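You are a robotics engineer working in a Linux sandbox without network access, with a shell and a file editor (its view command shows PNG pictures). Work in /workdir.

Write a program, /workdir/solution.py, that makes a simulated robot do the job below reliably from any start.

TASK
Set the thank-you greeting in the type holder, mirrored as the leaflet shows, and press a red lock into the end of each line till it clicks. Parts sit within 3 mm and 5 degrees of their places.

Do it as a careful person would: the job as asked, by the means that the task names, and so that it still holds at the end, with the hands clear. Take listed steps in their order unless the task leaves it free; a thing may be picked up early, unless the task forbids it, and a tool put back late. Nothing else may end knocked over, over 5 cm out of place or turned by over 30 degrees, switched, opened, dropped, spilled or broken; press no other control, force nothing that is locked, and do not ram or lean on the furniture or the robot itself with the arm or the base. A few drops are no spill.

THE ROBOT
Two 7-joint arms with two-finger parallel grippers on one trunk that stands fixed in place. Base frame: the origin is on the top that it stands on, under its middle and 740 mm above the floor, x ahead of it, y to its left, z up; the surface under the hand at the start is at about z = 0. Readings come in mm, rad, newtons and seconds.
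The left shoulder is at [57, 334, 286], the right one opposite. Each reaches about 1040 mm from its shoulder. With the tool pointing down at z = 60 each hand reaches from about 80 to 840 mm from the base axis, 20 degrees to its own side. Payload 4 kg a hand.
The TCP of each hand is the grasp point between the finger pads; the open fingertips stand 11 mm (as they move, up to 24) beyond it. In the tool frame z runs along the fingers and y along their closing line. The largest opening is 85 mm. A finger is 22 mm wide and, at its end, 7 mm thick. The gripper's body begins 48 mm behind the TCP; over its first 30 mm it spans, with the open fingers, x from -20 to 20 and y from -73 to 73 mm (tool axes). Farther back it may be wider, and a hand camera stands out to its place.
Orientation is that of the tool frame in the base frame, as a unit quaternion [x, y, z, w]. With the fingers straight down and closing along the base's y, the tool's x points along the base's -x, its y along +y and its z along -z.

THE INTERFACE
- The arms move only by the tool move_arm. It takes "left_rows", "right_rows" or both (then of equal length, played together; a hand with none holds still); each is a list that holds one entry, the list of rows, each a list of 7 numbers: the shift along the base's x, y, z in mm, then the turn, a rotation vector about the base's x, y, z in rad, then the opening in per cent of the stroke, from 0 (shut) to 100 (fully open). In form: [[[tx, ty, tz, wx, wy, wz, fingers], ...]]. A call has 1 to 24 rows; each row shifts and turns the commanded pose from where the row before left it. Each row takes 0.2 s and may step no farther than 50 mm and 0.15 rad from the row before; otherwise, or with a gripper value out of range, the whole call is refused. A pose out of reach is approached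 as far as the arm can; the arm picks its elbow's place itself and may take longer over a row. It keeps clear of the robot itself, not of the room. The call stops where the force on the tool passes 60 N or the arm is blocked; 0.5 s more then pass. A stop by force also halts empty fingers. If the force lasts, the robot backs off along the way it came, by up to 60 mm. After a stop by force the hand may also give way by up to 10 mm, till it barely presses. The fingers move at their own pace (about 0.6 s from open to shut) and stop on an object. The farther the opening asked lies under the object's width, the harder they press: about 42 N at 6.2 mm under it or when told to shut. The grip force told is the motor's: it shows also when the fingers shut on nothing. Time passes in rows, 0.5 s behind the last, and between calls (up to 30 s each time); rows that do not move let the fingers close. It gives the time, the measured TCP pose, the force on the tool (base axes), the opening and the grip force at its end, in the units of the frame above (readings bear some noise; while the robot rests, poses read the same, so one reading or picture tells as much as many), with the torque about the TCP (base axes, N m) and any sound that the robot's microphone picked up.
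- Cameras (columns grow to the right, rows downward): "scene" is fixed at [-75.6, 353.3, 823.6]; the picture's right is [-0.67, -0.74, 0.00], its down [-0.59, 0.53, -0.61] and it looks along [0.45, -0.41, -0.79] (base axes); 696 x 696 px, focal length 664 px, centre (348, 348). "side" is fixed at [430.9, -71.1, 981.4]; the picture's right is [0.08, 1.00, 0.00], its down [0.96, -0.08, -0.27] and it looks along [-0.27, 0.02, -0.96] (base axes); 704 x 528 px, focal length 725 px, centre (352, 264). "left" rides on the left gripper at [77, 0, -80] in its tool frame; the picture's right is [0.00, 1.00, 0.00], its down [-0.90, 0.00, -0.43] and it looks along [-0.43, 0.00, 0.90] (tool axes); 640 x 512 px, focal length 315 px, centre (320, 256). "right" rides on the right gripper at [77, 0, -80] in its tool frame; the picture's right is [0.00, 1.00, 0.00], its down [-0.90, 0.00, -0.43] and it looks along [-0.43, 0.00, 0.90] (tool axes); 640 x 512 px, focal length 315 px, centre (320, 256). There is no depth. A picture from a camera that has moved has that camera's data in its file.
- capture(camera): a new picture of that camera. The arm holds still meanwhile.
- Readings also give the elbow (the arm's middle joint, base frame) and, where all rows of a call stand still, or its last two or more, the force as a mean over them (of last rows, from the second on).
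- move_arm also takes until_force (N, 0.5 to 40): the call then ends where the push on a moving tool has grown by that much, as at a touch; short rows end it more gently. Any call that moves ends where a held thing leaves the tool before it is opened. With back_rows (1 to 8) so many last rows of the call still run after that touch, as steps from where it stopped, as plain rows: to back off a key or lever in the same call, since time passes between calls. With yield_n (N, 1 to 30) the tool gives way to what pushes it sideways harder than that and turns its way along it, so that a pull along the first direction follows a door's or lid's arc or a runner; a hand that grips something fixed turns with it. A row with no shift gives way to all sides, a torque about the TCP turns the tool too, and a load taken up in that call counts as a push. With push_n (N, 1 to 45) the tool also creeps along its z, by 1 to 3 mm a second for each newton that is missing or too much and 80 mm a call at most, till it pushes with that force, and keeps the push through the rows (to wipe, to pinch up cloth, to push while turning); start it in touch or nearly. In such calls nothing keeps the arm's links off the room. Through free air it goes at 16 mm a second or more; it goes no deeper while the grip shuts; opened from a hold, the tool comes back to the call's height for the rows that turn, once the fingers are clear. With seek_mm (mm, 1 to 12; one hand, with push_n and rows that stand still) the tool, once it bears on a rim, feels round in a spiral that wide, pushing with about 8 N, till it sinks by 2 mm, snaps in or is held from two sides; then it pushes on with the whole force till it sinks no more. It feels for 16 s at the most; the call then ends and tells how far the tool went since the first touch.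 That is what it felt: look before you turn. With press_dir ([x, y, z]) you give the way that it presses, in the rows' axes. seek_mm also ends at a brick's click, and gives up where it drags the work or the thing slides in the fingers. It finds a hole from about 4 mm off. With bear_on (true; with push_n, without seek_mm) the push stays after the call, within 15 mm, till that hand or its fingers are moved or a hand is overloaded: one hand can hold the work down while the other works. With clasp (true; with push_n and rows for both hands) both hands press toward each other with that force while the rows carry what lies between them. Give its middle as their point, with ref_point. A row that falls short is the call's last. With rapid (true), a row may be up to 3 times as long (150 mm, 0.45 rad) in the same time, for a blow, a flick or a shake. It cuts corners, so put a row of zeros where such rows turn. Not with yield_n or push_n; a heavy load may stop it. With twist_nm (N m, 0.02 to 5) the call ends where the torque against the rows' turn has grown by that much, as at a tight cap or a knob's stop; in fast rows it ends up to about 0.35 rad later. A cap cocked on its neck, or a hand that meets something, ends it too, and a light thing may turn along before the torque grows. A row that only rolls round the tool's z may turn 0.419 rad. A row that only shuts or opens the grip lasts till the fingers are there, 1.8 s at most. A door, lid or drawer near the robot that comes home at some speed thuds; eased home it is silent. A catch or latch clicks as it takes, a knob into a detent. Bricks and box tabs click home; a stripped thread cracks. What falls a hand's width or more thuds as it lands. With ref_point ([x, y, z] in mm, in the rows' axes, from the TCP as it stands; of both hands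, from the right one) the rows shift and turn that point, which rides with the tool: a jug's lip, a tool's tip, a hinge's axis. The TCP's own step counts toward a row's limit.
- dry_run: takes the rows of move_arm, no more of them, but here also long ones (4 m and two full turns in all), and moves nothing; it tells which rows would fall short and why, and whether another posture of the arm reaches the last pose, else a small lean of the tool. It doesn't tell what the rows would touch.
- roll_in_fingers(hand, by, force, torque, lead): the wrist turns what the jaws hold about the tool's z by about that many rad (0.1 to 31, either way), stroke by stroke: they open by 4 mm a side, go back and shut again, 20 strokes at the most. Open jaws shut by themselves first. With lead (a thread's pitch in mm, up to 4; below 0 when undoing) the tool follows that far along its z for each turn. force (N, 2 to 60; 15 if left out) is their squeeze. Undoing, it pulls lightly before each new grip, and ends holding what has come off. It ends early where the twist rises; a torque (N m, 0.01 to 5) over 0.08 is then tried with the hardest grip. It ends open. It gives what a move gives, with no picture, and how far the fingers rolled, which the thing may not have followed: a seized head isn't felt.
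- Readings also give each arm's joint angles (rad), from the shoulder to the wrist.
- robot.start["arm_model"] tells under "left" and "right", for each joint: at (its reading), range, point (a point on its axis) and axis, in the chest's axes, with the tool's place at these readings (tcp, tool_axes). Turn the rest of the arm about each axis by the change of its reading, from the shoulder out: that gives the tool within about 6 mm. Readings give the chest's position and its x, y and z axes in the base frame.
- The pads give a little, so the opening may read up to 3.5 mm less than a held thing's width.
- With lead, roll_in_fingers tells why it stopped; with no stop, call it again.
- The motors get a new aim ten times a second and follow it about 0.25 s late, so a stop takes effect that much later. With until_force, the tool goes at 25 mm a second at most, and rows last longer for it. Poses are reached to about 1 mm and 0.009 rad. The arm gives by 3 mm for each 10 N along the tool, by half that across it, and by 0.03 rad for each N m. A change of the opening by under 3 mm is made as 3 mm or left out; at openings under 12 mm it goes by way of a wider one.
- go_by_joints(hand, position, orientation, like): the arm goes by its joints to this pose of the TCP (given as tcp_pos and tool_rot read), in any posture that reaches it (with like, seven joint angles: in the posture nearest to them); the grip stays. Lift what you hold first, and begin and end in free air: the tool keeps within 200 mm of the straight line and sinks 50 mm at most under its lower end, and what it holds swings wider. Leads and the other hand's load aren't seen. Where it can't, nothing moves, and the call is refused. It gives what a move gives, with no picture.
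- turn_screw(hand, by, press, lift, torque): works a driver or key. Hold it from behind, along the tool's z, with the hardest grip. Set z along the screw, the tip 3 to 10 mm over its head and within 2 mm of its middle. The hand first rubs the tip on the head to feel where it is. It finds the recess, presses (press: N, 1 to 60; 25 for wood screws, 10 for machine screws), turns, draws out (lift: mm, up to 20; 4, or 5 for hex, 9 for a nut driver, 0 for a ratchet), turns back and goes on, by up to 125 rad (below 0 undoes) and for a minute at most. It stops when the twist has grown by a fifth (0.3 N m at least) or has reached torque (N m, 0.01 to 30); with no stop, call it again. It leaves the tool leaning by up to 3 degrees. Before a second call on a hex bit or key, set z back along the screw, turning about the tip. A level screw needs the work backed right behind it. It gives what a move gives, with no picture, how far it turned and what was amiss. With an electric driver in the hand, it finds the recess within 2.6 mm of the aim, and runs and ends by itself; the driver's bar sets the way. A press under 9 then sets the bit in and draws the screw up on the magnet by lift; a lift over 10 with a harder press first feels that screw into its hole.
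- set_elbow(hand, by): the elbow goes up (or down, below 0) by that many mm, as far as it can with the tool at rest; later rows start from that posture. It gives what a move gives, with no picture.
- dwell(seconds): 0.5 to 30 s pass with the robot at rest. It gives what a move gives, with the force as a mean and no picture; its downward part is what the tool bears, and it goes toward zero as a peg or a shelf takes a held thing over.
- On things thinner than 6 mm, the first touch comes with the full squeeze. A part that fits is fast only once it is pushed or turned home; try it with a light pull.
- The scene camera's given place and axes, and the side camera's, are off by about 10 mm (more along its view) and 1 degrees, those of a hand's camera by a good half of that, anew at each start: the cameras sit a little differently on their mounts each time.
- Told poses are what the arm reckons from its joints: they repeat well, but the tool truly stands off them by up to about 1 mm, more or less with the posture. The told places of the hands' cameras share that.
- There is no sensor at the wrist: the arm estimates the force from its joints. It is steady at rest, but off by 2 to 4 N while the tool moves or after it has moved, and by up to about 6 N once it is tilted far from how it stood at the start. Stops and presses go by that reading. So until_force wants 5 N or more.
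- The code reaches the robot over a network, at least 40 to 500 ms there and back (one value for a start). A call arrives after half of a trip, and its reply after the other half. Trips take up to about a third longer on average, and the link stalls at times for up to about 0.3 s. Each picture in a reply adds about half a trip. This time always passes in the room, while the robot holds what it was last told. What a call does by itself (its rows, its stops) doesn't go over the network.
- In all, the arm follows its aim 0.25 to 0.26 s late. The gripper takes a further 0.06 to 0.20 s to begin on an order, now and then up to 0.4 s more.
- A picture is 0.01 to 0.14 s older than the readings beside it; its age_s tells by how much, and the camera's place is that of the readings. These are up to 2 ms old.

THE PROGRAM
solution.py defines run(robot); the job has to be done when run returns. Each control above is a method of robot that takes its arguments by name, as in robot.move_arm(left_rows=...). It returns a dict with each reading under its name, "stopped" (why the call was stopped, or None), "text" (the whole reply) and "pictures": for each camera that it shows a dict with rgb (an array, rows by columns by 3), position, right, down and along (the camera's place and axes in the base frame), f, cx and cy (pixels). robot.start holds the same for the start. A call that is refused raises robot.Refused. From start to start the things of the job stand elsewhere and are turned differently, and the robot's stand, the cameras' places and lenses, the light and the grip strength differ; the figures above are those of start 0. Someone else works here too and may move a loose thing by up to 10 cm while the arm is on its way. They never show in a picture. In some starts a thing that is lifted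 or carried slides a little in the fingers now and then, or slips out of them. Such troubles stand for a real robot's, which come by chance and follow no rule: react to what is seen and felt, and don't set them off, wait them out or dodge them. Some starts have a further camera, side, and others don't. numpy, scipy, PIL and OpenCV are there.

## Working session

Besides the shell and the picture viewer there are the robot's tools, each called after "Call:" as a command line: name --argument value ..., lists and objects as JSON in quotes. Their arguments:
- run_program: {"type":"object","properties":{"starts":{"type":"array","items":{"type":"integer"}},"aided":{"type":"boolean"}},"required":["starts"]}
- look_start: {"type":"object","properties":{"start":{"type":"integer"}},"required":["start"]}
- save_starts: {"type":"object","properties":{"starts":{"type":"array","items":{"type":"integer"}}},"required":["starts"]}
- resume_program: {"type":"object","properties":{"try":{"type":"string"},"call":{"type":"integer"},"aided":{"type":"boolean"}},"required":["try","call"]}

Start 0 reads:
time_s: 0.0
left_tcp_pos: [467.2, 277.4, 257.6]
left_tool_rot: [0.0, 1.0, 0.0, 0.0]
left_ft_force: [0.0, 0.0, 0.0]
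left_moment: [0.0, 0.0, 0.0]
left_grip_width: 85.1
left_finger_force: 0.0
left_joint angles: [-0.654, 0.585, -1.246, 1.651, 0.569, 1.325, 2.454]
left_elbow: [234.0, 476.1, 640.3]
right_tcp_pos: [500.8, -213.3, 237.6]
right_tool_rot: [0.001, 1.0, 0.0, 0.001]
right_ft_force: [0.0, 0.0, 0.0]
right_moment: [0.0, 0.0, 0.0]
right_grip_width: 85.1
right_finger_force: 0.1
right_joint angles: [-0.288, 0.555, -0.871, 1.55, 0.442, 1.241, 2.487]
right_elbow: [267.0, -399.1, 646.1]
chest position: [0.1, -0.0, 285.9]
chest axes: [[1.0, 0.0, 0.0], [0.0, 1.0, 0.0], [0.0, 0.0, 1.0]]
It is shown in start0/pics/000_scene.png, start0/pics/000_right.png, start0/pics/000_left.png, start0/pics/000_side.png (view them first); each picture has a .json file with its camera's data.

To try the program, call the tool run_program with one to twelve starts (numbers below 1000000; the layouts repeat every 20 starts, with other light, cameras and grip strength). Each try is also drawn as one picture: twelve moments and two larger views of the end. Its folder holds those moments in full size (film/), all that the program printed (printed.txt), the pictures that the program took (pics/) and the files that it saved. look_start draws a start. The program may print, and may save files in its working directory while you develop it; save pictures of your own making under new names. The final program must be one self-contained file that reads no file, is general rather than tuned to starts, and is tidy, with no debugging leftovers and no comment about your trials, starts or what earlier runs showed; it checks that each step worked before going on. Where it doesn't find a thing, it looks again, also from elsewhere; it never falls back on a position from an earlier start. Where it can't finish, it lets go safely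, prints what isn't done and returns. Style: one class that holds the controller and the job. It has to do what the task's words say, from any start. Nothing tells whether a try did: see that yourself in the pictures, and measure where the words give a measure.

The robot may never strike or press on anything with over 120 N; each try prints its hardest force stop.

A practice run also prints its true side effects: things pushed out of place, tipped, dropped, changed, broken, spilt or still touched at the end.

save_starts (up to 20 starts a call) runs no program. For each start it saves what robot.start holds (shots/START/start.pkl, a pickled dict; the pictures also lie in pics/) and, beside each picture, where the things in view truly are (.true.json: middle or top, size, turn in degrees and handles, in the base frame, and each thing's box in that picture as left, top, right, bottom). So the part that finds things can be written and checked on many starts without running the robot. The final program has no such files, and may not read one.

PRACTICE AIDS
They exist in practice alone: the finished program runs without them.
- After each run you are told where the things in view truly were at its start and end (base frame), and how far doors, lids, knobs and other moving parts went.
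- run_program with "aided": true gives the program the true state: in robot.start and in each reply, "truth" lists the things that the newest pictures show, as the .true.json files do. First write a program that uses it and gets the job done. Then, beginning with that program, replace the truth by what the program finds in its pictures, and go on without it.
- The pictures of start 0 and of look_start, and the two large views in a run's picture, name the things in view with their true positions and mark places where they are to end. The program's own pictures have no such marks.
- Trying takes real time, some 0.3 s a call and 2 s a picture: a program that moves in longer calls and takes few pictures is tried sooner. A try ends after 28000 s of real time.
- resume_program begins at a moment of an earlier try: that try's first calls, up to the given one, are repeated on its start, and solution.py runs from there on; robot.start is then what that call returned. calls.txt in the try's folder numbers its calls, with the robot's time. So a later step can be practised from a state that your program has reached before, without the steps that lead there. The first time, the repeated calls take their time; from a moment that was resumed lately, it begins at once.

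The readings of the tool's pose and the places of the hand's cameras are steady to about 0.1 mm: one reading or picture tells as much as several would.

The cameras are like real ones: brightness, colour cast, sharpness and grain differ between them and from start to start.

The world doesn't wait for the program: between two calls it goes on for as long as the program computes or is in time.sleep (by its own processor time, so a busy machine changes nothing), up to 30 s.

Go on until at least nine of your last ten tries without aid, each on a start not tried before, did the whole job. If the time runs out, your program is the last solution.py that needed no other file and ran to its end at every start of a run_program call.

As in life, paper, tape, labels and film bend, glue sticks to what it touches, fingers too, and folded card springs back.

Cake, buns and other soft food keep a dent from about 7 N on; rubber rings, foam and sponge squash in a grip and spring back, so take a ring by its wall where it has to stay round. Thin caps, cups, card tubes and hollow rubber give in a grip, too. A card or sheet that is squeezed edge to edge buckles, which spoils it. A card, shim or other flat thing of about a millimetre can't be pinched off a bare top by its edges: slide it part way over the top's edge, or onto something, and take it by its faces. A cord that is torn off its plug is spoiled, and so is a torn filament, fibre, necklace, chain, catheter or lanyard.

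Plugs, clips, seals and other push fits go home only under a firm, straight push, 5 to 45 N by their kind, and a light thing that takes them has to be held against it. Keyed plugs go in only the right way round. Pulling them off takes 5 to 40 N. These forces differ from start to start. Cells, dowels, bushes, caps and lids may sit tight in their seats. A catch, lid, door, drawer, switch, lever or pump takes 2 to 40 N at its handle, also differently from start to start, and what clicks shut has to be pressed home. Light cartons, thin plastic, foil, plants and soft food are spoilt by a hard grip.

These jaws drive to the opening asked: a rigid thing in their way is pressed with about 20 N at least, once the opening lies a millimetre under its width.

```bash
cd /workdir; ls -laR . | head -50; cat start0/pics/*.json
```

```text
.:
total 16
drwxr-xr-x  4 agent agent 4096 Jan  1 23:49 .
drwxr-xr-x 22 root  root  4096 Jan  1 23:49 ..
drwxr-xr-x  2 agent agent 4096 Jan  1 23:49 pics
drwxr-xr-x  3 agent agent 4096 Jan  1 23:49 start0

./pics:
total 8
drwxr-xr-x 2 agent agent 4096 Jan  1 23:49 .
drwxr-xr-x 4 agent agent 4096 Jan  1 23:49 ..

./start0:
total 12
drwxr-xr-x 3 agent agent 4096 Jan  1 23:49 .
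drwxr-xr-x 4 agent agent 4096 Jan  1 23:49 ..
drwxr-xr-x 2 agent agent 4096 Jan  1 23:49 pics

./start0/pics:
total 1992
drwxr-xr-x 2 agent agent   4096 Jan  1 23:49 .
drwxr-xr-x 3 agent agent   4096 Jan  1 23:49 ..
-rw-r--r-- 1 agent agent    190 Jan  1  1970 000_left.json
-rw-r--r-- 1 agent agent 353224 Jan  1  1970 000_left.png
-rw-r--r-- 1 agent agent    192 Jan  1  1970 000_right.json
-rw-r--r-- 1 agent agent 405773 Jan  1  1970 000_right.png
-rw-r--r-- 1 agent agent    195 Jan  1  1970 000_scene.json
-rw-r--r-- 1 agent agent 718475 Jan  1  1970 000_scene.png
-rw-r--r-- 1 agent agent    193 Jan  1  1970 000_side.json
-rw-r--r-- 1 agent agent 525791 Jan  1  1970 000_side.png
{"position": [390.3, 278.3, 338.3], "right": [-0.0011, 1.0, -0.0001], "down": [0.9033, 0.001, 0.429], "along": [0.429, 0.0004, -0.9033], "f": 315.3, "cx": 320.0, "cy": 256.0, "age_s": 0.024}{"position": [424.4, -212.8, 316.1], "right": [0.0012, 1.0, 0.001], "down": [0.9025, -0.0015, 0.4307], "along": [0.4307, 0.0003, -0.9025], "f": 315.3, "cx": 320.0, "cy": 256.0, "age_s": 0.016}{"position": [-75.6, 353.3, 823.6], "right": [-0.671, -0.7415, 0.0], "down": [-0.5892, 0.5332, -0.6071], "along": [0.4502, -0.4074, -0.7946], "f": 664.5, "cx": 348.0, "cy": 348.0, "age_s": 0.079}{"position": [430.9, -71.1, 981.4], "right": [0.0806, 0.9967, 0.0], "down": [0.9603, -0.0777, -0.268], "along": [-0.2671, 0.0216, -0.9634], "f": 725.3, "cx": 352.0, "cy": 264.0, "age_s": 0.037}
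```

View /workdir/start0/pics/000_scene.png

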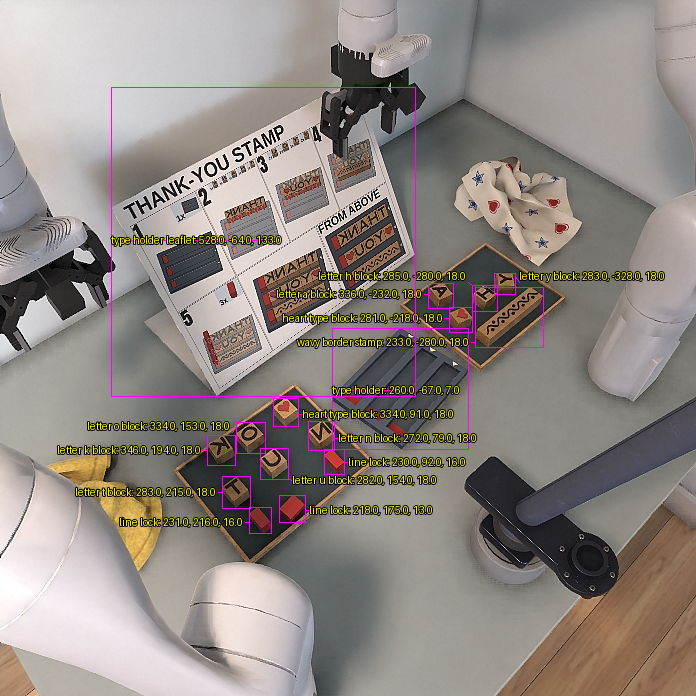

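View /workdir/start0/pics/000_right.png

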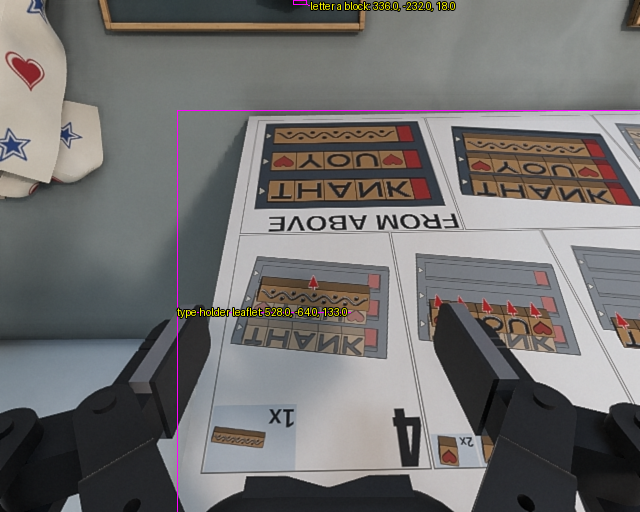

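View /workdir/start0/pics/000_left.png

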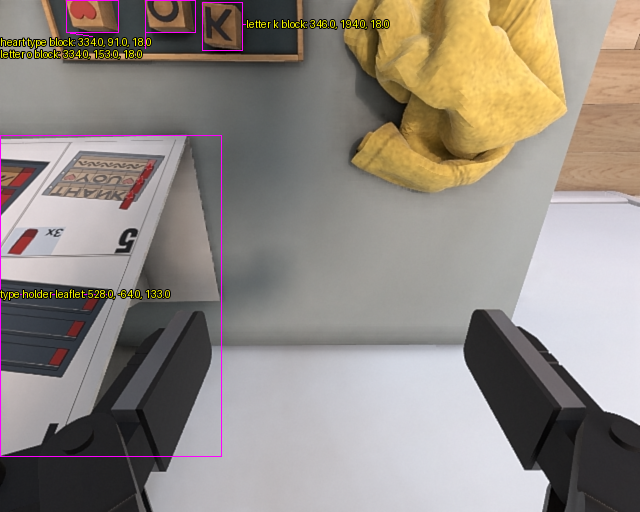

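View /workdir/start0/pics/000_side.png

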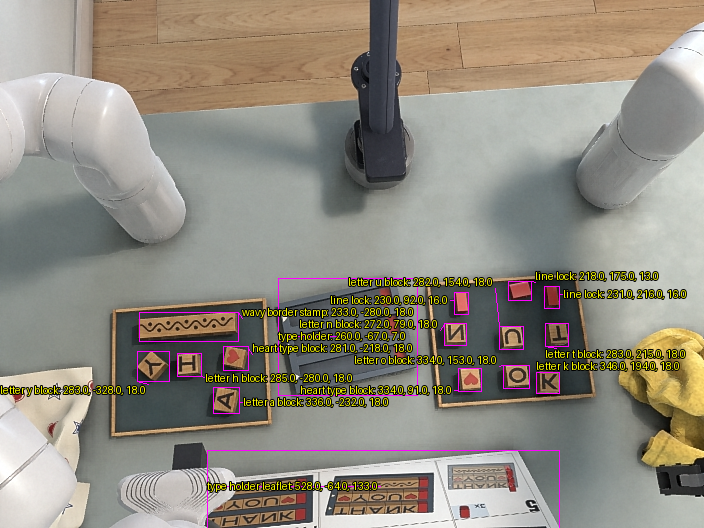

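Call:
save_starts --starts '[0,1,2,3,4,5,6,7,8,9,10,11,12,13,14,15,16,17,18,19]'

```text
shots/0: start.pkl, pics/000_scene.true.json, pics/000_right.true.json, pics/000_left.true.json, pics/000_side.true.json
shots/1: start.pkl, pics/000_scene.true.json, pics/000_right.true.json, pics/000_left.true.json, pics/000_side.true.json
shots/2: start.pkl, pics/000_scene.true.json, pics/000_right.true.json, pics/000_left.true.json, pics/000_side.true.json
shots/3: start.pkl, pics/000_scene.true.json, pics/000_right.true.json, pics/000_left.true.json, pics/000_side.true.json
shots/4: start.pkl, pics/000_scene.true.json, pics/000_right.true.json, pics/000_left.true.json, pics/000_side.true.json
shots/5: start.pkl, pics/000_scene.true.json, pics/000_right.true.json, pics/000_left.true.json, pics/000_side.true.json
shots/6: start.pkl, pics/000_scene.true.json, pics/000_right.true.json, pics/000_left.true.json, pics/000_side.true.json
shots/7: start.pkl, pics/000_scene.true.json, pics/000_right.true.json, pics/000_left.true.json, pics/000_side.true.json
shots/8: start.pkl, pics/000_scene.true.json, pics/000_right.true.json, pics/000_left.true.json, pics/000_side.true.json
shots/9: start.pkl, pics/000_scene.true.json, pics/000_right.true.json, pics/000_left.true.json, pics/000_side.true.json
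shots/10: start.pkl, pics/000_scene.true.json, pics/000_right.true.json, pics/000_left.true.json, pics/000_side.true.json
shots/11: start.pkl, pics/000_scene.true.json, pics/000_right.true.json, pics/000_left.true.json, pics/000_side.true.json
shots/12: start.pkl, pics/000_scene.true.json, pics/000_right.true.json, pics/000_left.true.json, pics/000_side.true.json
shots/13: start.pkl, pics/000_scene.true.json, pics/000_right.true.json, pics/000_left.true.json, pics/000_side.true.json
shots/14: start.pkl, pics/000_scene.true.json, pics/000_right.true.json, pics/000_left.true.json, pics/000_side.true.json
shots/15: start.pkl, pics/000_scene.true.json, pics/000_right.true.json, pics/000_left.true.json, pics/000_side.true.json
shots/16: start.pkl, pics/000_scene.true.json, pics/000_right.true.json, pics/000_left.true.json, pics/000_side.true.json
shots/17: start.pkl, pics/000_scene.true.json, pics/000_right.true.json, pics/000_left.true.json, pics/000_side.true.json
shots/18: start.pkl, pics/000_scene.true.json, pics/000_right.true.json, pics/000_left.true.json, pics/000_side.true.json
shots/19: start.pkl, pics/000_scene.true.json, pics/000_right.true.json, pics/000_left.true.json, pics/000_side.true.json
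```

```bash
cd /workdir; ls -R shots | head -40; cat shots/0/pics/*side*.true.json; nproc; free -g; python3 -c "import cv2, scipy, numpy, PIL, sys; print(cv2.__version__, scipy.__version__, numpy.__version__, PIL.__version__, sys.version)"; pip list 2>/dev/null
```

```text
shots:
0
1
10
11
12
13
14
15
16
17
18
19
2
3
4
5
6
7
8
9

shots/0:
pics
start.pkl

shots/0/pics:
000_left.json
000_left.png
000_left.true.json
000_right.json
000_right.png
000_right.true.json
000_scene.json
000_scene.png
000_scene.true.json
000_side.json
000_side.png
000_side.true.json

{"time_s": 0.0, "things": [{"name": "type holder", "centre": [260.0, -67.0, 7.0], "size": [165.0, 126.0, 13.0], "yaw": -82.0, "tilt": 0, "foot_top_z": [0.0, 13.0], "box": [278, 278, 417, 395]}, {"name": "letter t block", "centre": [283.0, 215.0, 18.0], "size": [24.0, 26.0, 23.0], "yaw": -91.0, "tilt": 0, "foot_top_z": [6.0, 29.0], "box": [545, 323, 568, 346]}, {"name": "letter h block", "centre": [285.0, -280.0, 18.0], "size": [26.0, 26.0, 23.0], "yaw": -90.0, "tilt": 0, "foot_top_z": [6.0, 29.0], "box": [177, 353, 201, 376]}, {"name": "letter a block", "centre": [336.0, -232.0, 18.0], "size": [28.0, 26.0, 23.0], "yaw": 166.0, "tilt": 0, "foot_top_z": [6.0, 29.0], "box": [213, 387, 239, 413]}, {"name": "letter n block", "centre": [272.0, 79.0, 18.0], "size": [26.0, 26.0, 23.0], "yaw": 87.0, "tilt": 0, "foot_top_z": [6.0, 29.0], "box": [444, 323, 466, 345]}, {"name": "letter k block", "centre": [346.0, 194.0, 18.0], "size": [25.0, 26.0, 23.0], "yaw": -96.0, "tilt": 0, "foot_top_z": [6.0, 29.0], "box": [536, 372, 559, 393]}, {"name": "heart type block", "centre": [334.0, 91.0, 18.0], "size": [24.0, 26.0, 23.0], "yaw": -91.0, "tilt": 0, "foot_top_z": [6.0, 29.0], "box": [458, 368, 481, 391]}, {"name": "letter y block", "centre":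 [283.0, -328.0, 18.0], "size": [27.0, 26.0, 23.0], "yaw": -44.0, "tilt": 0, "foot_top_z": [6.0, 29.0], "box": [137, 351, 169, 381]}, {"name": "letter o block", "centre": [334.0, 153.0, 18.0], "size": [28.0, 26.0, 23.0], "yaw": -91.0, "tilt": 0, "foot_top_z": [6.0, 29.0], "box": [503, 365, 529, 388]}, {"name": "letter u block", "centre": [282.0, 154.0, 18.0], "size": [26.0, 26.0, 23.0], "yaw": -91.0, "tilt": 0, "foot_top_z": [6.0, 29.0], "box": [499, 326, 523, 349]}, {"name": "heart type block", "centre": [281.0, -218.0, 18.0], "size": [24.0, 26.0, 23.0], "yaw": 164.0, "tilt": 0, "foot_top_z": [6.0, 29.0], "box": [223, 346, 248, 370]}, {"name": "wavy border stamp", "centre": [233.0, -280.0, 18.0], "size": [129.0, 26.0, 23.0], "yaw": -90.0, "tilt": 0, "foot_top_z": [6.0, 29.0], "box": [139, 312, 238, 341]}, {"name": "line lock", "centre": [231.0, 216.0, 16.0], "size": [14.0, 26.0, 20.0], "yaw": -91.0, "tilt": 0, "foot_top_z": [6.0, 26.0], "box": [544, 286, 559, 308]}, {"name": "line lock", "centre": [218.0, 175.0, 13.0], "size": [14.0, 26.0, 20.0], "yaw": -172.0, "tilt": 90, "foot_top_z": [6.0, 20.0], "box": [508, 281, 531, 300]}, {"name": "line lock", "centre": [230.0, 92.0, 16.0], "size": [14.0, 26.0, 20.0], "yaw": -91.0, "tilt": 0, "foot_top_z": [6.0, 26.0], "box": [454, 292, 468, 314]}, {"name": "type holder leaflet", "centre": [528.0, -64.0, 133.0], "size": [420.0, 193.0, 265.0], "yaw": -89.0, "tilt": 0, "foot_top_z": [0.0, 265.0], "box": [207, 450, 559, 528]}]}2
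               total        used        free      shared  buff/cache   available
Mem:               3           0           3           0           0           3
Swap:              0           0           0
4.12.0 1.16.1 2.3.5 12.3.0 3.13.15 (main, Aug  5 2026, 12:25:43) [GCC 15.3.0]
```

```bash
cd /workdir; cat > tl.py <<'E'
import json,glob,pickle,numpy as np
def truth(s):
    d={}
    out=[]
    for f in glob.glob(f'shots/{s}/pics/*.true.json'):
        for t in json.load(open(f))['things']:
            k=(t['name'],tuple(t['centre']))
            if k not in d:
                d[k]=t; out.append(t)
    return out
if __name__=='__main__':
  for s in range(20):
    st=pickle.load(open(f'shots/{s}/start.pkl','rb'))
    print('==',s,list(st['pictures']),st['left_tcp_pos'],st['right_tcp_pos'],st['chest position'])
    for t in sorted(truth(s),key=lambda t:t['name']):
        print('  ',t['name'],t['centre'],t['size'],t['yaw'],t['tilt'],t['foot_top_z'], {k:v for k,v in t.items() if k not in('name','centre','size','yaw','tilt','foot_top_z','box')})
E
python3 tl.py | head -190; python3 -c "
import pickle
st=pickle.load(open('shots/0/start.pkl','rb'))
for k,v in st.items():
    if k!='pictures': print(k,':',v)
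"
```

```text
== 0 ['scene', 'right', 'left', 'side'] [467.2, 277.4, 257.6] [500.8, -213.3, 237.6] [0.1, -0.0, 285.9]
   heart type block [334.0, 91.0, 18.0] [24.0, 26.0, 23.0] -91.0 0 [6.0, 29.0] {}
   heart type block [281.0, -218.0, 18.0] [24.0, 26.0, 23.0] 164.0 0 [6.0, 29.0] {}
   letter a block [336.0, -232.0, 18.0] [28.0, 26.0, 23.0] 166.0 0 [6.0, 29.0] {}
   letter h block [285.0, -280.0, 18.0] [26.0, 26.0, 23.0] -90.0 0 [6.0, 29.0] {}
   letter k block [346.0, 194.0, 18.0] [25.0, 26.0, 23.0] -96.0 0 [6.0, 29.0] {}
   letter n block [272.0, 79.0, 18.0] [26.0, 26.0, 23.0] 87.0 0 [6.0, 29.0] {}
   letter o block [334.0, 153.0, 18.0] [28.0, 26.0, 23.0] -91.0 0 [6.0, 29.0] {}
   letter t block [283.0, 215.0, 18.0] [24.0, 26.0, 23.0] -91.0 0 [6.0, 29.0] {}
   letter u block [282.0, 154.0, 18.0] [26.0, 26.0, 23.0] -91.0 0 [6.0, 29.0] {}
   letter y block [283.0, -328.0, 18.0] [27.0, 26.0, 23.0] -44.0 0 [6.0, 29.0] {}
   line lock [231.0, 216.0, 16.0] [14.0, 26.0, 20.0] -91.0 0 [6.0, 26.0] {}
   line lock [218.0, 175.0, 13.0] [14.0, 26.0, 20.0] -172.0 90 [6.0, 20.0] {}
   line lock [230.0, 92.0, 16.0] [14.0, 26.0, 20.0] -91.0 0 [6.0, 26.0] {}
   type holder [260.0, -67.0, 7.0] [165.0, 126.0, 13.0] -82.0 0 [0.0, 13.0] {}
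   type holder leaflet [528.0, -64.0, 133.0] [420.0, 193.0, 265.0] -89.0 0 [0.0, 265.0] {}
   wavy border stamp [233.0, -280.0, 18.0] [129.0, 26.0, 23.0] -90.0 0 [6.0, 29.0] {}
== 1 ['scene', 'right', 'left', 'side'] [419.6, 344.5, 284.5] [374.8, -28.2, 286.9] [-0.1, -0.0, 285.8]
   heart type block [287.0, 148.0, 18.0] [24.0, 26.0, 23.0] -90.0 0 [6.0, 29.0] {}
   heart type block [290.0, -205.0, 18.0] [24.0, 26.0, 23.0] -92.0 0 [6.0, 29.0] {}
   letter a block [276.0, -287.0, 18.0] [28.0, 26.0, 23.0] -82.0 0 [6.0, 29.0] {}
   letter h block [238.0, -204.0, 18.0] [26.0, 26.0, 23.0] -92.0 0 [6.0, 29.0] {}
   letter k block [287.0, 272.0, 18.0] [25.0, 26.0, 23.0] -90.0 0 [6.0, 29.0] {}
   letter n block [239.0, 181.0, 18.0] [26.0, 26.0, 23.0] -103.0 0 [6.0, 29.0] {}
   letter o block [291.0, 222.0, 18.0] [28.0, 26.0, 23.0] 23.0 0 [6.0, 29.0] {}
   letter t block [235.0, 272.0, 18.0] [24.0, 26.0, 23.0] -90.0 0 [6.0, 29.0] {}
   letter u block [188.0, 188.0, 18.0] [26.0, 26.0, 23.0] -113.0 0 [6.0, 29.0] {}
   letter y block [242.0, -118.0, 18.0] [27.0, 26.0, 23.0] -6.0 0 [6.0, 29.0] {}
   line lock [291.0, 329.0, 7.0] [14.0, 26.0, 20.0] -89.0 90 [0.0, 14.0] {}
   line lock [191.0, 238.0, 13.0] [14.0, 26.0, 20.0] 144.0 90 [6.0, 20.0] {}
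   line lock [141.0, 95.0, 7.0] [14.0, 26.0, 20.0] 47.0 90 [0.0, 14.0] {}
   type holder [236.0, -1.0, 7.0] [165.0, 126.0, 13.0] -178.0 0 [0.0, 13.0] {}
   type holder leaflet [465.0, -27.0, 133.0] [420.0, 193.0, 265.0] -93.0 0 [0.0, 265.0] {}
   wavy border stamp [186.0, -202.0, 18.0] [129.0, 26.0, 23.0] -92.0 0 [6.0, 29.0] {}
== 2 ['scene', 'right', 'left', 'side'] [507.8, 192.9, 280.3] [492.9, -229.0, 249.7] [0.0, 0.1, 285.8]
   heart type block [294.0, 81.0, 18.0] [24.0, 26.0, 23.0] 25.0 0 [6.0, 29.0] {}
   heart type block [337.0, -280.0, 18.0] [24.0, 26.0, 23.0] -90.0 0 [6.0, 29.0] {}
   letter a block [335.0, -330.0, 18.0] [28.0, 26.0, 23.0] 81.0 0 [6.0, 29.0] {}
   letter h block [279.0, -207.0, 18.0] [26.0, 26.0, 23.0] -7.0 0 [6.0, 29.0] {}
   letter k block [224.0, 163.0, 18.0] [25.0, 26.0, 23.0] 80.0 0 [6.0, 29.0] {}
   letter n block [242.0, 117.0, 18.0] [26.0, 26.0, 23.0] 115.0 0 [6.0, 29.0] {}
   letter o block [337.0, 160.0, 18.0] [28.0, 26.0, 23.0] -90.0 0 [6.0, 29.0] {}
   letter t block [287.0, 212.0, 18.0] [24.0, 26.0, 23.0] -102.0 0 [6.0, 29.0] {}
   letter u block [339.0, 98.0, 18.0] [26.0, 26.0, 23.0] -94.0 0 [6.0, 29.0] {}
   letter y block [283.0, -275.0, 18.0] [27.0, 26.0, 23.0] 116.0 0 [6.0, 29.0] {}
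   line lock [250.0, 244.0, 13.0] [14.0, 26.0, 20.0] -85.0 90 [6.0, 20.0] {}
   line lock [225.0, 203.0, 13.0] [14.0, 26.0, 20.0] 79.0 90 [6.0, 20.0] {}
   line lock [164.0, 80.0, 7.0] [14.0, 26.0, 20.0] 26.0 90 [0.0, 14.0] {}
   type holder [222.0, -42.0, 7.0] [165.0, 126.0, 13.0] 2.0 0 [0.0, 13.0] {}
   type holder leaflet [529.0, 18.0, 133.0] [420.0, 193.0, 265.0] -101.0 0 [0.0, 265.0] {}
   wavy border stamp [232.0, -247.0, 18.0] [129.0, 26.0, 23.0] 95.0 0 [6.0, 29.0] {}
== 3 ['scene', 'right', 'left', 'side'] [450.8, 93.0, 282.9] [448.3, -307.7, 285.8] [-0.1, -0.1, 285.8]
   heart type block [297.0, 34.0, 18.0] [24.0, 26.0, 23.0] 43.0 0 [6.0, 29.0] {}
   heart type block [230.0, -393.0, 18.0] [24.0, 26.0, 23.0] 174.0 0 [6.0, 29.0] {}
   letter a block [286.0, -323.0, 18.0] [28.0, 26.0, 23.0] 23.0 0 [6.0, 29.0] {}
   letter h block [237.0, -262.0, 18.0] [26.0, 26.0, 23.0] 62.0 0 [6.0, 29.0] {}
   letter k block [281.0, 189.0, 18.0] [25.0, 26.0, 23.0] 12.0 0 [6.0, 29.0] {}
   letter n block [235.0, 48.0, 18.0] [26.0, 26.0, 23.0] -90.0 0 [6.0, 29.0] {}
   letter o block [302.0, 125.0, 18.0] [28.0, 26.0, 23.0] 92.0 0 [6.0, 29.0] {}
   letter t block [235.0, 172.0, 18.0] [24.0, 26.0, 23.0] -90.0 0 [6.0, 29.0] {}
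   letter u block [250.0, 130.0, 18.0] [26.0, 26.0, 23.0] 163.0 0 [6.0, 29.0] {}
   letter y block [293.0, -262.0, 18.0] [27.0, 26.0, 23.0] 86.0 0 [6.0, 29.0] {}
   line lock [191.0, 184.0, 13.0] [14.0, 26.0, 20.0] -16.0 90 [6.0, 20.0] {}
   line lock [183.0, 110.0, 16.0] [14.0, 26.0, 20.0] -90.0 0 [6.0, 26.0] {}
   line lock [183.0, 48.0, 16.0] [14.0, 26.0, 20.0] -90.0 0 [6.0, 26.0] {}
   type holder [154.0, -115.0, 7.0] [165.0, 126.0, 13.0] 172.0 0 [0.0, 13.0] {}
   type holder leaflet [470.0, -102.0, 133.0] [420.0, 193.0, 265.0] -89.0 0 [0.0, 265.0] {}
   wavy border stamp [178.0, -320.0, 18.0] [129.0, 26.0, 23.0] -96.0 0 [6.0, 29.0] {}
== 4 ['scene', 'right', 'left', 'side'] [561.8, 277.8, 240.6] [499.0, -215.6, 299.2] [0.0, -0.1, 285.8]
   heart type block [287.0, 98.0, 18.0] [24.0, 26.0, 23.0] -90.0 0 [6.0, 29.0] {}
   heart type block [290.0, -264.0, 18.0] [24.0, 26.0, 23.0] 77.0 0 [6.0, 29.0] {}
   letter a block [236.0, -325.0, 18.0] [28.0, 26.0, 23.0] -30.0 0 [6.0, 29.0] {}
   letter h block [231.0, -263.0, 18.0] [26.0, 26.0, 23.0] -177.0 0 [6.0, 29.0] {}
   letter k block [287.0, 222.0, 18.0] [25.0, 26.0, 23.0] -90.0 0 [6.0, 29.0] {}
   letter n block [228.0, 77.0, 18.0] [26.0, 26.0, 23.0] -87.0 0 [6.0, 29.0] {}
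   letter o block [287.0, 160.0, 18.0] [28.0, 26.0, 23.0] -90.0 0 [6.0, 29.0] {}
   letter t block [244.0, 244.0, 18.0] [24.0, 26.0, 23.0] 171.0 0 [6.0, 29.0] {}
   letter u block [235.0, 160.0, 18.0] [26.0, 26.0, 23.0] -90.0 0 [6.0, 29.0] {}
   letter y block [287.0, -218.0, 18.0] [27.0, 26.0, 23.0] -90.0 0 [6.0, 29.0] {}
   line lock [182.0, 201.0, 13.0] [14.0, 26.0, 20.0] -52.0 90 [6.0, 20.0] {}
   line lock [183.0, 160.0, 16.0] [14.0, 26.0, 20.0] -90.0 0 [6.0, 26.0] {}
   line lock [183.0, 98.0, 16.0] [14.0, 26.0, 20.0] -90.0 0 [6.0, 26.0] {}
   type holder [174.0, -86.0, 7.0] [165.0, 126.0, 13.0] 9.0 0 [0.0, 13.0] {}
   type holder leaflet [480.0, 41.0, 133.0] [420.0, 193.0, 265.0] -85.0 0 [0.0, 265.0] {}
   wavy border stamp [183.0, -280.0, 18.0] [129.0, 26.0, 23.0] -90.0 0 [6.0, 29.0] {}
== 5 ['scene', 'right', 'left', 'side'] [415.7, 196.2, 331.9] [436.7, -144.0, 279.1] [0.1, -0.0, 285.6]
   heart type block [236.0, 221.0, 18.0] [24.0, 26.0, 23.0] 160.0 0 [6.0, 29.0] {}
   heart type block [278.0, -321.0, 18.0] [24.0, 26.0, 23.0] 70.0 0 [6.0, 29.0] {}
   letter a block [337.0, -342.0, 18.0] [28.0, 26.0, 23.0] -90.0 0 [6.0, 29.0] {}
   letter h block [335.0, -260.0, 18.0] [26.0, 26.0, 23.0] 97.0 0 [6.0, 29.0] {}
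   letter k block [345.0, 245.0, 18.0] [25.0, 26.0, 23.0] 13.0 0 [6.0, 29.0] {}
   letter n block [285.0, 98.0, 18.0] [26.0, 26.0, 23.0] -90.0 0 [6.0, 29.0] {}
   letter o block [337.0, 76.0, 18.0] [28.0, 26.0, 23.0] -76.0 0 [6.0, 29.0] {}
   letter t block [280.0, 209.0, 18.0] [24.0, 26.0, 23.0] -160.0 0 [6.0, 29.0] {}
   letter u block [334.0, 135.0, 18.0] [26.0, 26.0, 23.0] -109.0 0 [6.0, 29.0] {}
   letter y block [317.0, -212.0, 18.0] [27.0, 26.0, 23.0] 24.0 0 [6.0, 29.0] {}
   line lock [195.0, 322.0, 7.0] [14.0, 26.0, 20.0] 104.0 90 [0.0, 14.0] {}
   line lock [324.0, 198.0, 13.0] [14.0, 26.0, 20.0] -62.0 90 [6.0, 20.0] {}
   line lock [222.0, 117.0, 13.0] [14.0, 26.0, 20.0] -46.0 90 [6.0, 20.0] {}
   type holder [261.0, -73.0, 7.0] [165.0, 126.0, 13.0] 168.0 0 [0.0, 13.0] {}
   type holder leaflet [518.0, -91.0, 133.0] [420.0, 193.0, 265.0] -98.0 0 [0.0, 265.0] {}
   wavy border stamp [233.0, -280.0, 18.0] [129.0, 26.0, 23.0] -90.0 0 [6.0, 29.0] {}
== 6 ['scene', 'right', 'left', 'side'] [466.3, 279.0, 285.9] [435.0, -151.2, 303.3] [0.1, 0.1, 285.8]
   heart type block [287.0, 98.0, 18.0] [24.0, 26.0, 23.0] -90.0 0 [6.0, 29.0] {}
   heart type block [241.0, -212.0, 18.0] [24.0, 26.0, 23.0] 59.0 0 [6.0, 29.0] {}
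   letter a block [294.0, -275.0, 18.0] [28.0, 26.0, 23.0] 133.0 0 [6.0, 29.0] {}
   letter h block [239.0, -308.0, 18.0] [26.0, 26.0, 23.0] -53.0 0 [6.0, 29.0] {}
   letter k block [287.0, 222.0, 18.0] [25.0, 26.0, 23.0] -90.0 0 [6.0, 29.0] {}
   letter n block [240.0, 110.0, 18.0] [26.0, 26.0, 23.0] 178.0 0 [6.0, 29.0] {}
   letter o block [287.0, 160.0, 18.0] [28.0, 26.0, 23.0] -90.0 0 [6.0, 29.0] {}
   letter t block [235.0, 222.0, 18.0] [24.0, 26.0, 23.0] -90.0 0 [6.0, 29.0] {}
   letter u block [235.0, 160.0, 18.0] [26.0, 26.0, 23.0] -90.0 0 [6.0, 29.0] {}
   letter y block [255.0, -357.0, 18.0] [27.0, 26.0, 23.0] 6.0 0 [6.0, 29.0] {}
   line lock [188.0, 206.0, 13.0] [14.0, 26.0, 20.0] -103.0 90 [6.0, 20.0] {}
   line lock [183.0, 160.0, 16.0] [14.0, 26.0, 20.0] -90.0 0 [6.0, 26.0] {}
   line lock [183.0, 98.0, 16.0] [14.0, 26.0, 20.0] -90.0 0 [6.0, 26.0] {}
   type holder [250.0, -65.0, 7.0] [165.0, 126.0, 13.0] -10.0 0 [0.0, 13.0] {}
   type holder leaflet [506.0, -188.0, 133.0] [420.0, 193.0, 265.0] -92.0 0 [0.0, 265.0] {}
   wavy border stamp [189.0, -278.0, 18.0] [129.0, 26.0, 23.0] -84.0 0 [6.0, 29.0] {}
== 7 ['scene', 'right', 'left', 'side'] [444.2, 119.6, 294.1] [483.6, -248.2, 311.3] [0.1, -0.1, 285.8]
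   heart type block [303.0, 72.0, 18.0] [24.0, 26.0, 23.0] 2.0 0 [6.0, 29.0] {}
   heart type block [284.0, -328.0, 18.0] [24.0, 26.0, 23.0] -96.0 0 [6.0, 29.0] {}
   letter a block [278.0, -390.0, 18.0] [28.0, 26.0, 23.0] -96.0 0 [6.0, 29.0] {}
   letter h block [234.0, -349.0, 18.0] [26.0, 26.0, 23.0] 65.0 0 [6.0, 29.0] {}
   letter k block [300.0, 177.0, 18.0] [25.0, 26.0, 23.0] -92.0 0 [6.0, 29.0] {}
   letter n block [243.0, 55.0, 18.0] [26.0, 26.0, 23.0] -92.0 0 [6.0, 29.0] {}
   letter o block [297.0, 115.0, 18.0] [28.0, 26.0, 23.0] -92.0 0 [6.0, 29.0] {}
   letter t block [254.0, 199.0, 18.0] [24.0, 26.0, 23.0] -156.0 0 [6.0, 29.0] {}
   letter u block [245.0, 117.0, 18.0] [26.0, 26.0, 23.0] -92.0 0 [6.0, 29.0] {}
   letter y block [301.0, -279.0, 18.0] [27.0, 26.0, 23.0] -2.0 0 [6.0, 29.0] {}
   line lock [194.0, 203.0, 13.0] [14.0, 26.0, 20.0] -138.0 90 [6.0, 20.0] {}
   line lock [193.0, 119.0, 16.0] [14.0, 26.0, 20.0] -92.0 0 [6.0, 26.0] {}
   line lock [191.0, 57.0, 16.0] [14.0, 26.0, 20.0] -92.0 0 [6.0, 26.0] {}
   type holder [228.0, -93.0, 7.0] [165.0, 126.0, 13.0] 173.0 0 [0.0, 13.0] {}
   type holder leaflet [499.0, -195.0, 133.0] [420.0, 193.0, 265.0] -90.0 0 [0.0, 265.0] {}
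   wavy border stamp [181.0, -317.0, 18.0] [129.0, 26.0, 23.0] -96.0 0 [6.0, 29.0] {}
== 8 ['scene', 'right', 'left', 'side'] [461.9, 366.8, 261.7] [450.3, -94.6, 303.9] [-0.1, -0.1, 285.8]
   heart type block [337.0, 148.0, 18.0] [24.0, 26.0, 23.0] -90.0 0 [6.0, 29.0] {}
   heart type block [337.0, -213.0, 18.0] [24.0, 26.0, 23.0] 160.0 0 [6.0, 29.0] {}
   letter a block [329.0, -295.0, 18.0] [28.0, 26.0, 23.0] -96.0 0 [6.0, 29.0] {}
   letter h block [283.0, -269.0, 18.0] [26.0, 26.0, 23.0] 94.0 0 [6.0, 29.0] {}
   letter k block [346.0, 281.0, 18.0] [25.0, 26.0, 23.0] -52.0 0 [6.0, 29.0] {}
   letter n block [390.0, 95.0, 12.0] [26.0, 26.0, 23.0] -36.0 0 [0.0, 23.0] {}
   letter o block [337.0, 210.0, 18.0] [28.0, 26.0, 23.0] -90.0 0 [6.0, 29.0] {}
   letter t block [285.0, 272.0, 18.0] [24.0, 26.0, 23.0] -90.0 0 [6.0, 29.0] {}
   letter u block [285.0, 210.0, 18.0] [26.0, 26.0, 23.0] -90.0 0 [6.0, 29.0] {}
   letter y block [332.0, -151.0, 18.0] [27.0, 26.0, 23.0] 154.0 0 [6.0, 29.0] {}
   line lock [233.0, 272.0, 16.0] [14.0, 26.0, 20.0] -90.0 0 [6.0, 26.0] {}
   line lock [233.0, 210.0, 16.0] [14.0, 26.0, 20.0] -90.0 0 [6.0, 26.0] {}
   line lock [233.0, 130.0, 13.0] [14.0, 26.0, 20.0] -19.0 90 [6.0, 20.0] {}
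   type holder [313.0, -10.0, 7.0] [165.0, 126.0, 13.0] 177.0 0 [0.0, 13.0] {}
   type holder leaflet [543.0, -46.0, 133.0] [420.0, 193.0, 265.0] -93.0 0 [0.0, 265.0] {}
   wavy border stamp [231.0, -223.0, 18.0] [129.0, 26.0, 23.0] -96.0 0 [6.0, 29.0] {}
== 9 ['scene', 'right', 'left', 'side'] [489.2, 238.2, 316.5] [451.6, -86.7, 248.3] [-0.1, 0.1, 285.8]
   heart type block [299.0, 95.0, 18.0] [24.0, 26.0, 23.0] 120.0 0 [6.0, 29.0] {}
   heart type block [231.0, -349.0, 18.0] [24.0, 26.0, 23.0] 52.0 0 [6.0, 29.0] {}
   letter a block [298.0, -219.0, 18.0] [28.0, 26.0, 23.0] 89.0 0 [6.0, 29.0] {}
   letter h block [247.0, -204.0, 18.0] [26.0, 26.0, 23.0] 93.0 0 [6.0, 29.0] {}
   letter k block [287.0, 222.0, 18.0] [25.0, 26.0, 23.0] -90.0 0 [6.0, 29.0] {}
   letter n block [235.0, 98.0, 18.0] [26.0, 26.0, 23.0] -90.0 0 [6.0, 29.0] {}
   letter o block [291.0, 147.0, 18.0] [28.0, 26.0, 23.0] 54.0 0 [6.0, 29.0] {}
   letter t block [235.0, 222.0, 18.0] [24.0, 26.0, 23.0] -90.0 0 [6.0, 29.0] {}
   letter u block [235.0, 160.0, 18.0] [26.0, 26.0, 23.0] -90.0 0 [6.0, 29.0] {}
   letter y block [257.0, -277.0, 18.0] [27.0, 26.0, 23.0] 61.0 0 [6.0, 29.0] {}
   line lock [191.0, 241.0, 13.0] [14.0, 26.0, 20.0] 127.0 90 [6.0, 20.0] {}
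   line lock [190.0, 185.0, 13.0] [14.0, 26.0, 20.0] -179.0 90 [6.0, 20.0] {}
   line lock [173.0, 102.0, 13.0] [14.0, 26.0, 20.0] 180.0 90 [6.0, 20.0] {}
   type holder [182.0, -61.0, 7.0] [165.0, 126.0, 13.0] -65.0 0 [0.0, 13.0] {}
   type holder leaflet [509.0, -157.0, 133.0] [420.0, 193.0, 265.0] -89.0 0 [0.0, 265.0] {}
   wavy border stamp [183.0, -280.0, 18.0] [129.0, 26.0, 23.0] -90.0 0 [6.0, 29.0] {}
== 10 ['scene', 'right', 'left', 'side'] [435.5, 147.5, 327.9] [427.1, -171.1, 339.2] [-0.0, -0.2, 285.7]
   heart type block [279.0, 109.0, 18.0] [24.0, 26.0, 23.0] 129.0 0 [6.0, 29.0] {}
   heart type block [337.0, -240.0, 18.0] [24.0, 26.0, 23.0] 37.0 0 [6.0, 29.0] {}
   letter a block [337.0, -329.0, 18.0] [28.0, 26.0, 23.0] -92.0 0 [6.0, 29.0] {}
   letter h block [287.0, -265.0, 18.0] [26.0, 26.0, 23.0] -92.0 0 [6.0, 29.0] {}
   letter k block [337.0, 222.0, 18.0] [25.0, 26.0, 23.0] -90.0 0 [6.0, 29.0] {}
   letter n block [230.0, 108.0, 18.0] [26.0, 26.0, 23.0] 89.0 0 [6.0, 29.0] {}
   letter o block [232.0, 162.0, 18.0] [28.0, 26.0, 23.0] 24.0 0 [6.0, 29.0] {}
   letter t block [287.0, 238.0, 18.0] [24.0, 26.0, 23.0] -11.0 0 [6.0, 29.0] {}
   letter u block [349.0, 103.0, 18.0] [26.0, 26.0, 23.0] 114.0 0 [6.0, 29.0] {}
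   letter y block [291.0, -190.0, 18.0] [27.0, 26.0, 23.0] 55.0 0 [6.0, 29.0] {}
   line lock [218.0, 208.0, 13.0] [14.0, 26.0, 20.0] -4.0 90 [6.0, 20.0] {}
   line lock [136.0, 89.0, 7.0] [14.0, 26.0, 20.0] 174.0 90 [0.0, 14.0] {}
   line lock [315.0, 74.0, 13.0] [14.0, 26.0, 20.0] -108.0 90 [6.0, 20.0] {}
   type holder [271.0, -50.0, 7.0] [165.0, 126.0, 13.0] -94.0 0 [0.0, 13.0] {}
   type holder leaflet [562.0, -99.0, 133.0] [420.0, 193.0, 265.0] -95.0 0 [0.0, 265.0] {}
   wavy border stamp [235.0, -263.0, 18.0] [129.0, 26.0, 23.0] -92.0 0 [6.0, 29.0] {}
== 11 ['scene', 'right', 'left', 'side'] [414.4, 351.3, 345.8] [452.3, -79.8, 253.6] [-0.2, -0.1, 285.7]
   heart type block [287.0, 148.0, 18.0] [24.0, 26.0, 23.0] -90.0 0 [6.0, 29.0] {}
   heart type block [281.0, -225.0, 18.0] [24.0, 26.0, 23.0] -93.0 0 [6.0, 29.0] {}
stopped : None
text : time_s: 0.0
left_tcp_pos: [467.2, 277.4, 257.6]
left_tool_rot: [0.0, 1.0, 0.0, 0.0]
left_ft_force: [0.0, 0.0, 0.0]
left_moment: [0.0, 0.0, 0.0]
left_grip_width: 85.1
left_finger_force: 0.0
left_joint angles: [-0.654, 0.585, -1.246, 1.651, 0.569, 1.325, 2.454]
left_elbow: [234.0, 476.1, 640.3]
right_tcp_pos: [500.8, -213.3, 237.6]
right_tool_rot: [0.001, 1.0, 0.0, 0.001]
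right_ft_force: [0.0, 0.0, 0.0]
right_moment: [0.0, 0.0, 0.0]
right_grip_width: 85.1
right_finger_force: 0.1
right_joint angles: [-0.288, 0.555, -0.871, 1.55, 0.442, 1.241, 2.487]
right_elbow: [267.0, -399.1, 646.1]
chest position: [0.1, -0.0, 285.9]
chest axes: [[1.0, 0.0, 0.0], [0.0, 1.0, 0.0], [0.0, 0.0, 1.0]]
time_s : 0.0
left_tcp_pos : [467.2, 277.4, 257.6]
left_tool_rot : [0.0, 1.0, 0.0, 0.0]
left_ft_force : [0.0, 0.0, 0.0]
left_moment : [0.0, 0.0, 0.0]
left_grip_width : 85.1
left_finger_force : 0.0
left_joint angles : [-0.654, 0.585, -1.246, 1.651, 0.569, 1.325, 2.454]
left_elbow : [234.0, 476.1, 640.3]
right_tcp_pos : [500.8, -213.3, 237.6]
right_tool_rot : [0.001, 1.0, 0.0, 0.001]
right_ft_force : [0.0, 0.0, 0.0]
right_moment : [0.0, 0.0, 0.0]
right_grip_width : 85.1
right_finger_force : 0.1
right_joint angles : [-0.288, 0.555, -0.871, 1.55, 0.442, 1.241, 2.487]
right_elbow : [267.0, -399.1, 646.1]
chest position : [0.1, -0.0, 285.9]
chest axes : [[1.0, 0.0, 0.0], [0.0, 1.0, 0.0], [0.0, 0.0, 1.0]]
arm_model : {'left': {'at': [-0.65363, 0.58469, -1.24582, 1.65161, 0.56933, 1.32558, 2.45376], 'range': [[-3.05433, 3.05433], [-2.19911, 2.19911], [-3.05433, 3.05433], [0.03491, 2.53073], [-3.05433, 3.05433], [-2.04204, 2.04204], [-3.05433, 3.05433]], 'point': [[60.0, 330.0, -128.3], [56.7, 334.3, 0.0], [145.0, 409.9, 175.5], [234.4, 475.9, 354.2], [387.9, 342.9, 306.9], [467.3, 277.5, 281.2], [467.1, 277.4, 113.7]], 'axis': [[0.0, 0.0, -1.0], [-0.6081, 0.7939, 0.0], [0.4382, 0.3356, 0.8339], [0.4332, 0.734, -0.523], [0.7497, -0.6156, -0.243], [0.6346, 0.7729, -0.0001], [-0.0002, 0.0, -1.0]], 'slides': [False, False, False, False, False, False, False], 'tcp': [467.1, 277.4, -28.3], 'tool_axes': [[-1.0, -0.0004, 0.0002], [-0.0004, 1.0, 0.0], [-0.0002, 0.0, -1.0]]}, 'right':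 {'at': [-0.2885, 0.55589, -0.87074, 1.55038, 0.44104, 1.24058, 2.48762], 'range': [[-3.05433, 3.05433], [-2.19911, 2.19911], [-3.05433, 3.05433], [0.03491, 2.53073], [-3.05433, 3.05433], [-2.04204, 2.04204], [-3.05433, 3.05433]], 'point': [[60.0, -330.0, -128.3], [58.5, -335.2, 0.0], [163.1, -372.9, 178.7], [266.7, -399.3, 360.0], [420.7, -274.5, 295.4], [500.3, -213.5, 261.2], [500.5, -213.3, 93.8]], 'axis': [[0.0, 0.0, 1.0], [0.2846, 0.9587, 0.0], [-0.5059, 0.1502, -0.8494], [-0.4395, 0.8025, 0.4036], [-0.7524, -0.5743, 0.3225], [-0.6069, 0.7948, -0.0005], [-0.0018, -0.0008, 1.0]], 'slides': [False, False, False, False, False, False, False], 'tcp': [500.8, -213.2, -48.3], 'tool_axes': [[-1.0, 0.0019, -0.0018], [0.0019, 1.0, 0.0008], [0.0018, 0.0008, -1.0]]}}Traceback (most recent call last):
  File "/workdir/tl.py", line 16, in <module>
    print('  ',t['name'],t['centre'],t['size'],t['yaw'],t['tilt'],t['foot_top_z'], {k:v for k,v in t.items() if k not in('name','centre','size','yaw','tilt','foot_top_z','box')})
    ~~~~~^^^^^^^^^^^^^^^^^^^^^^^^^^^^^^^^^^^^^^^^^^^^^^^^^^^^^^^^^^^^^^^^^^^^^^^^^^^^^^^^^^^^^^^^^^^^^^^^^^^^^^^^^^^^^^^^^^^^^^^^^^^^^^^^^^^^^^^^^^^^^^^^^^^^^^^^^^^^^^^^^^^^^^^^^
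BrokenPipeError: [Errno 32] Broken pipe
```

```bash
cd /workdir; python3 -c "
from PIL import Image
for k in range(0,20,4):
    im=Image.new('RGB',(1392,1392))
    for i in range(4):
        a=Image.open(f'shots/{k+i}/pics/000_scene.png'); print(a.size); im.paste(a,(696*(i%2),696*(i//2)))
    im.save(f'pics/m{k}.png')
"
```

```text
(696, 696)
(696, 696)
(696, 696)
(696, 696)
(696, 696)
(696, 696)
(696, 696)
(696, 696)
(696, 696)
(696, 696)
(696, 696)
(696, 696)
(696, 696)
(696, 696)
(696, 696)
(696, 696)
(696, 696)
(696, 696)
(696, 696)
(696, 696)
```

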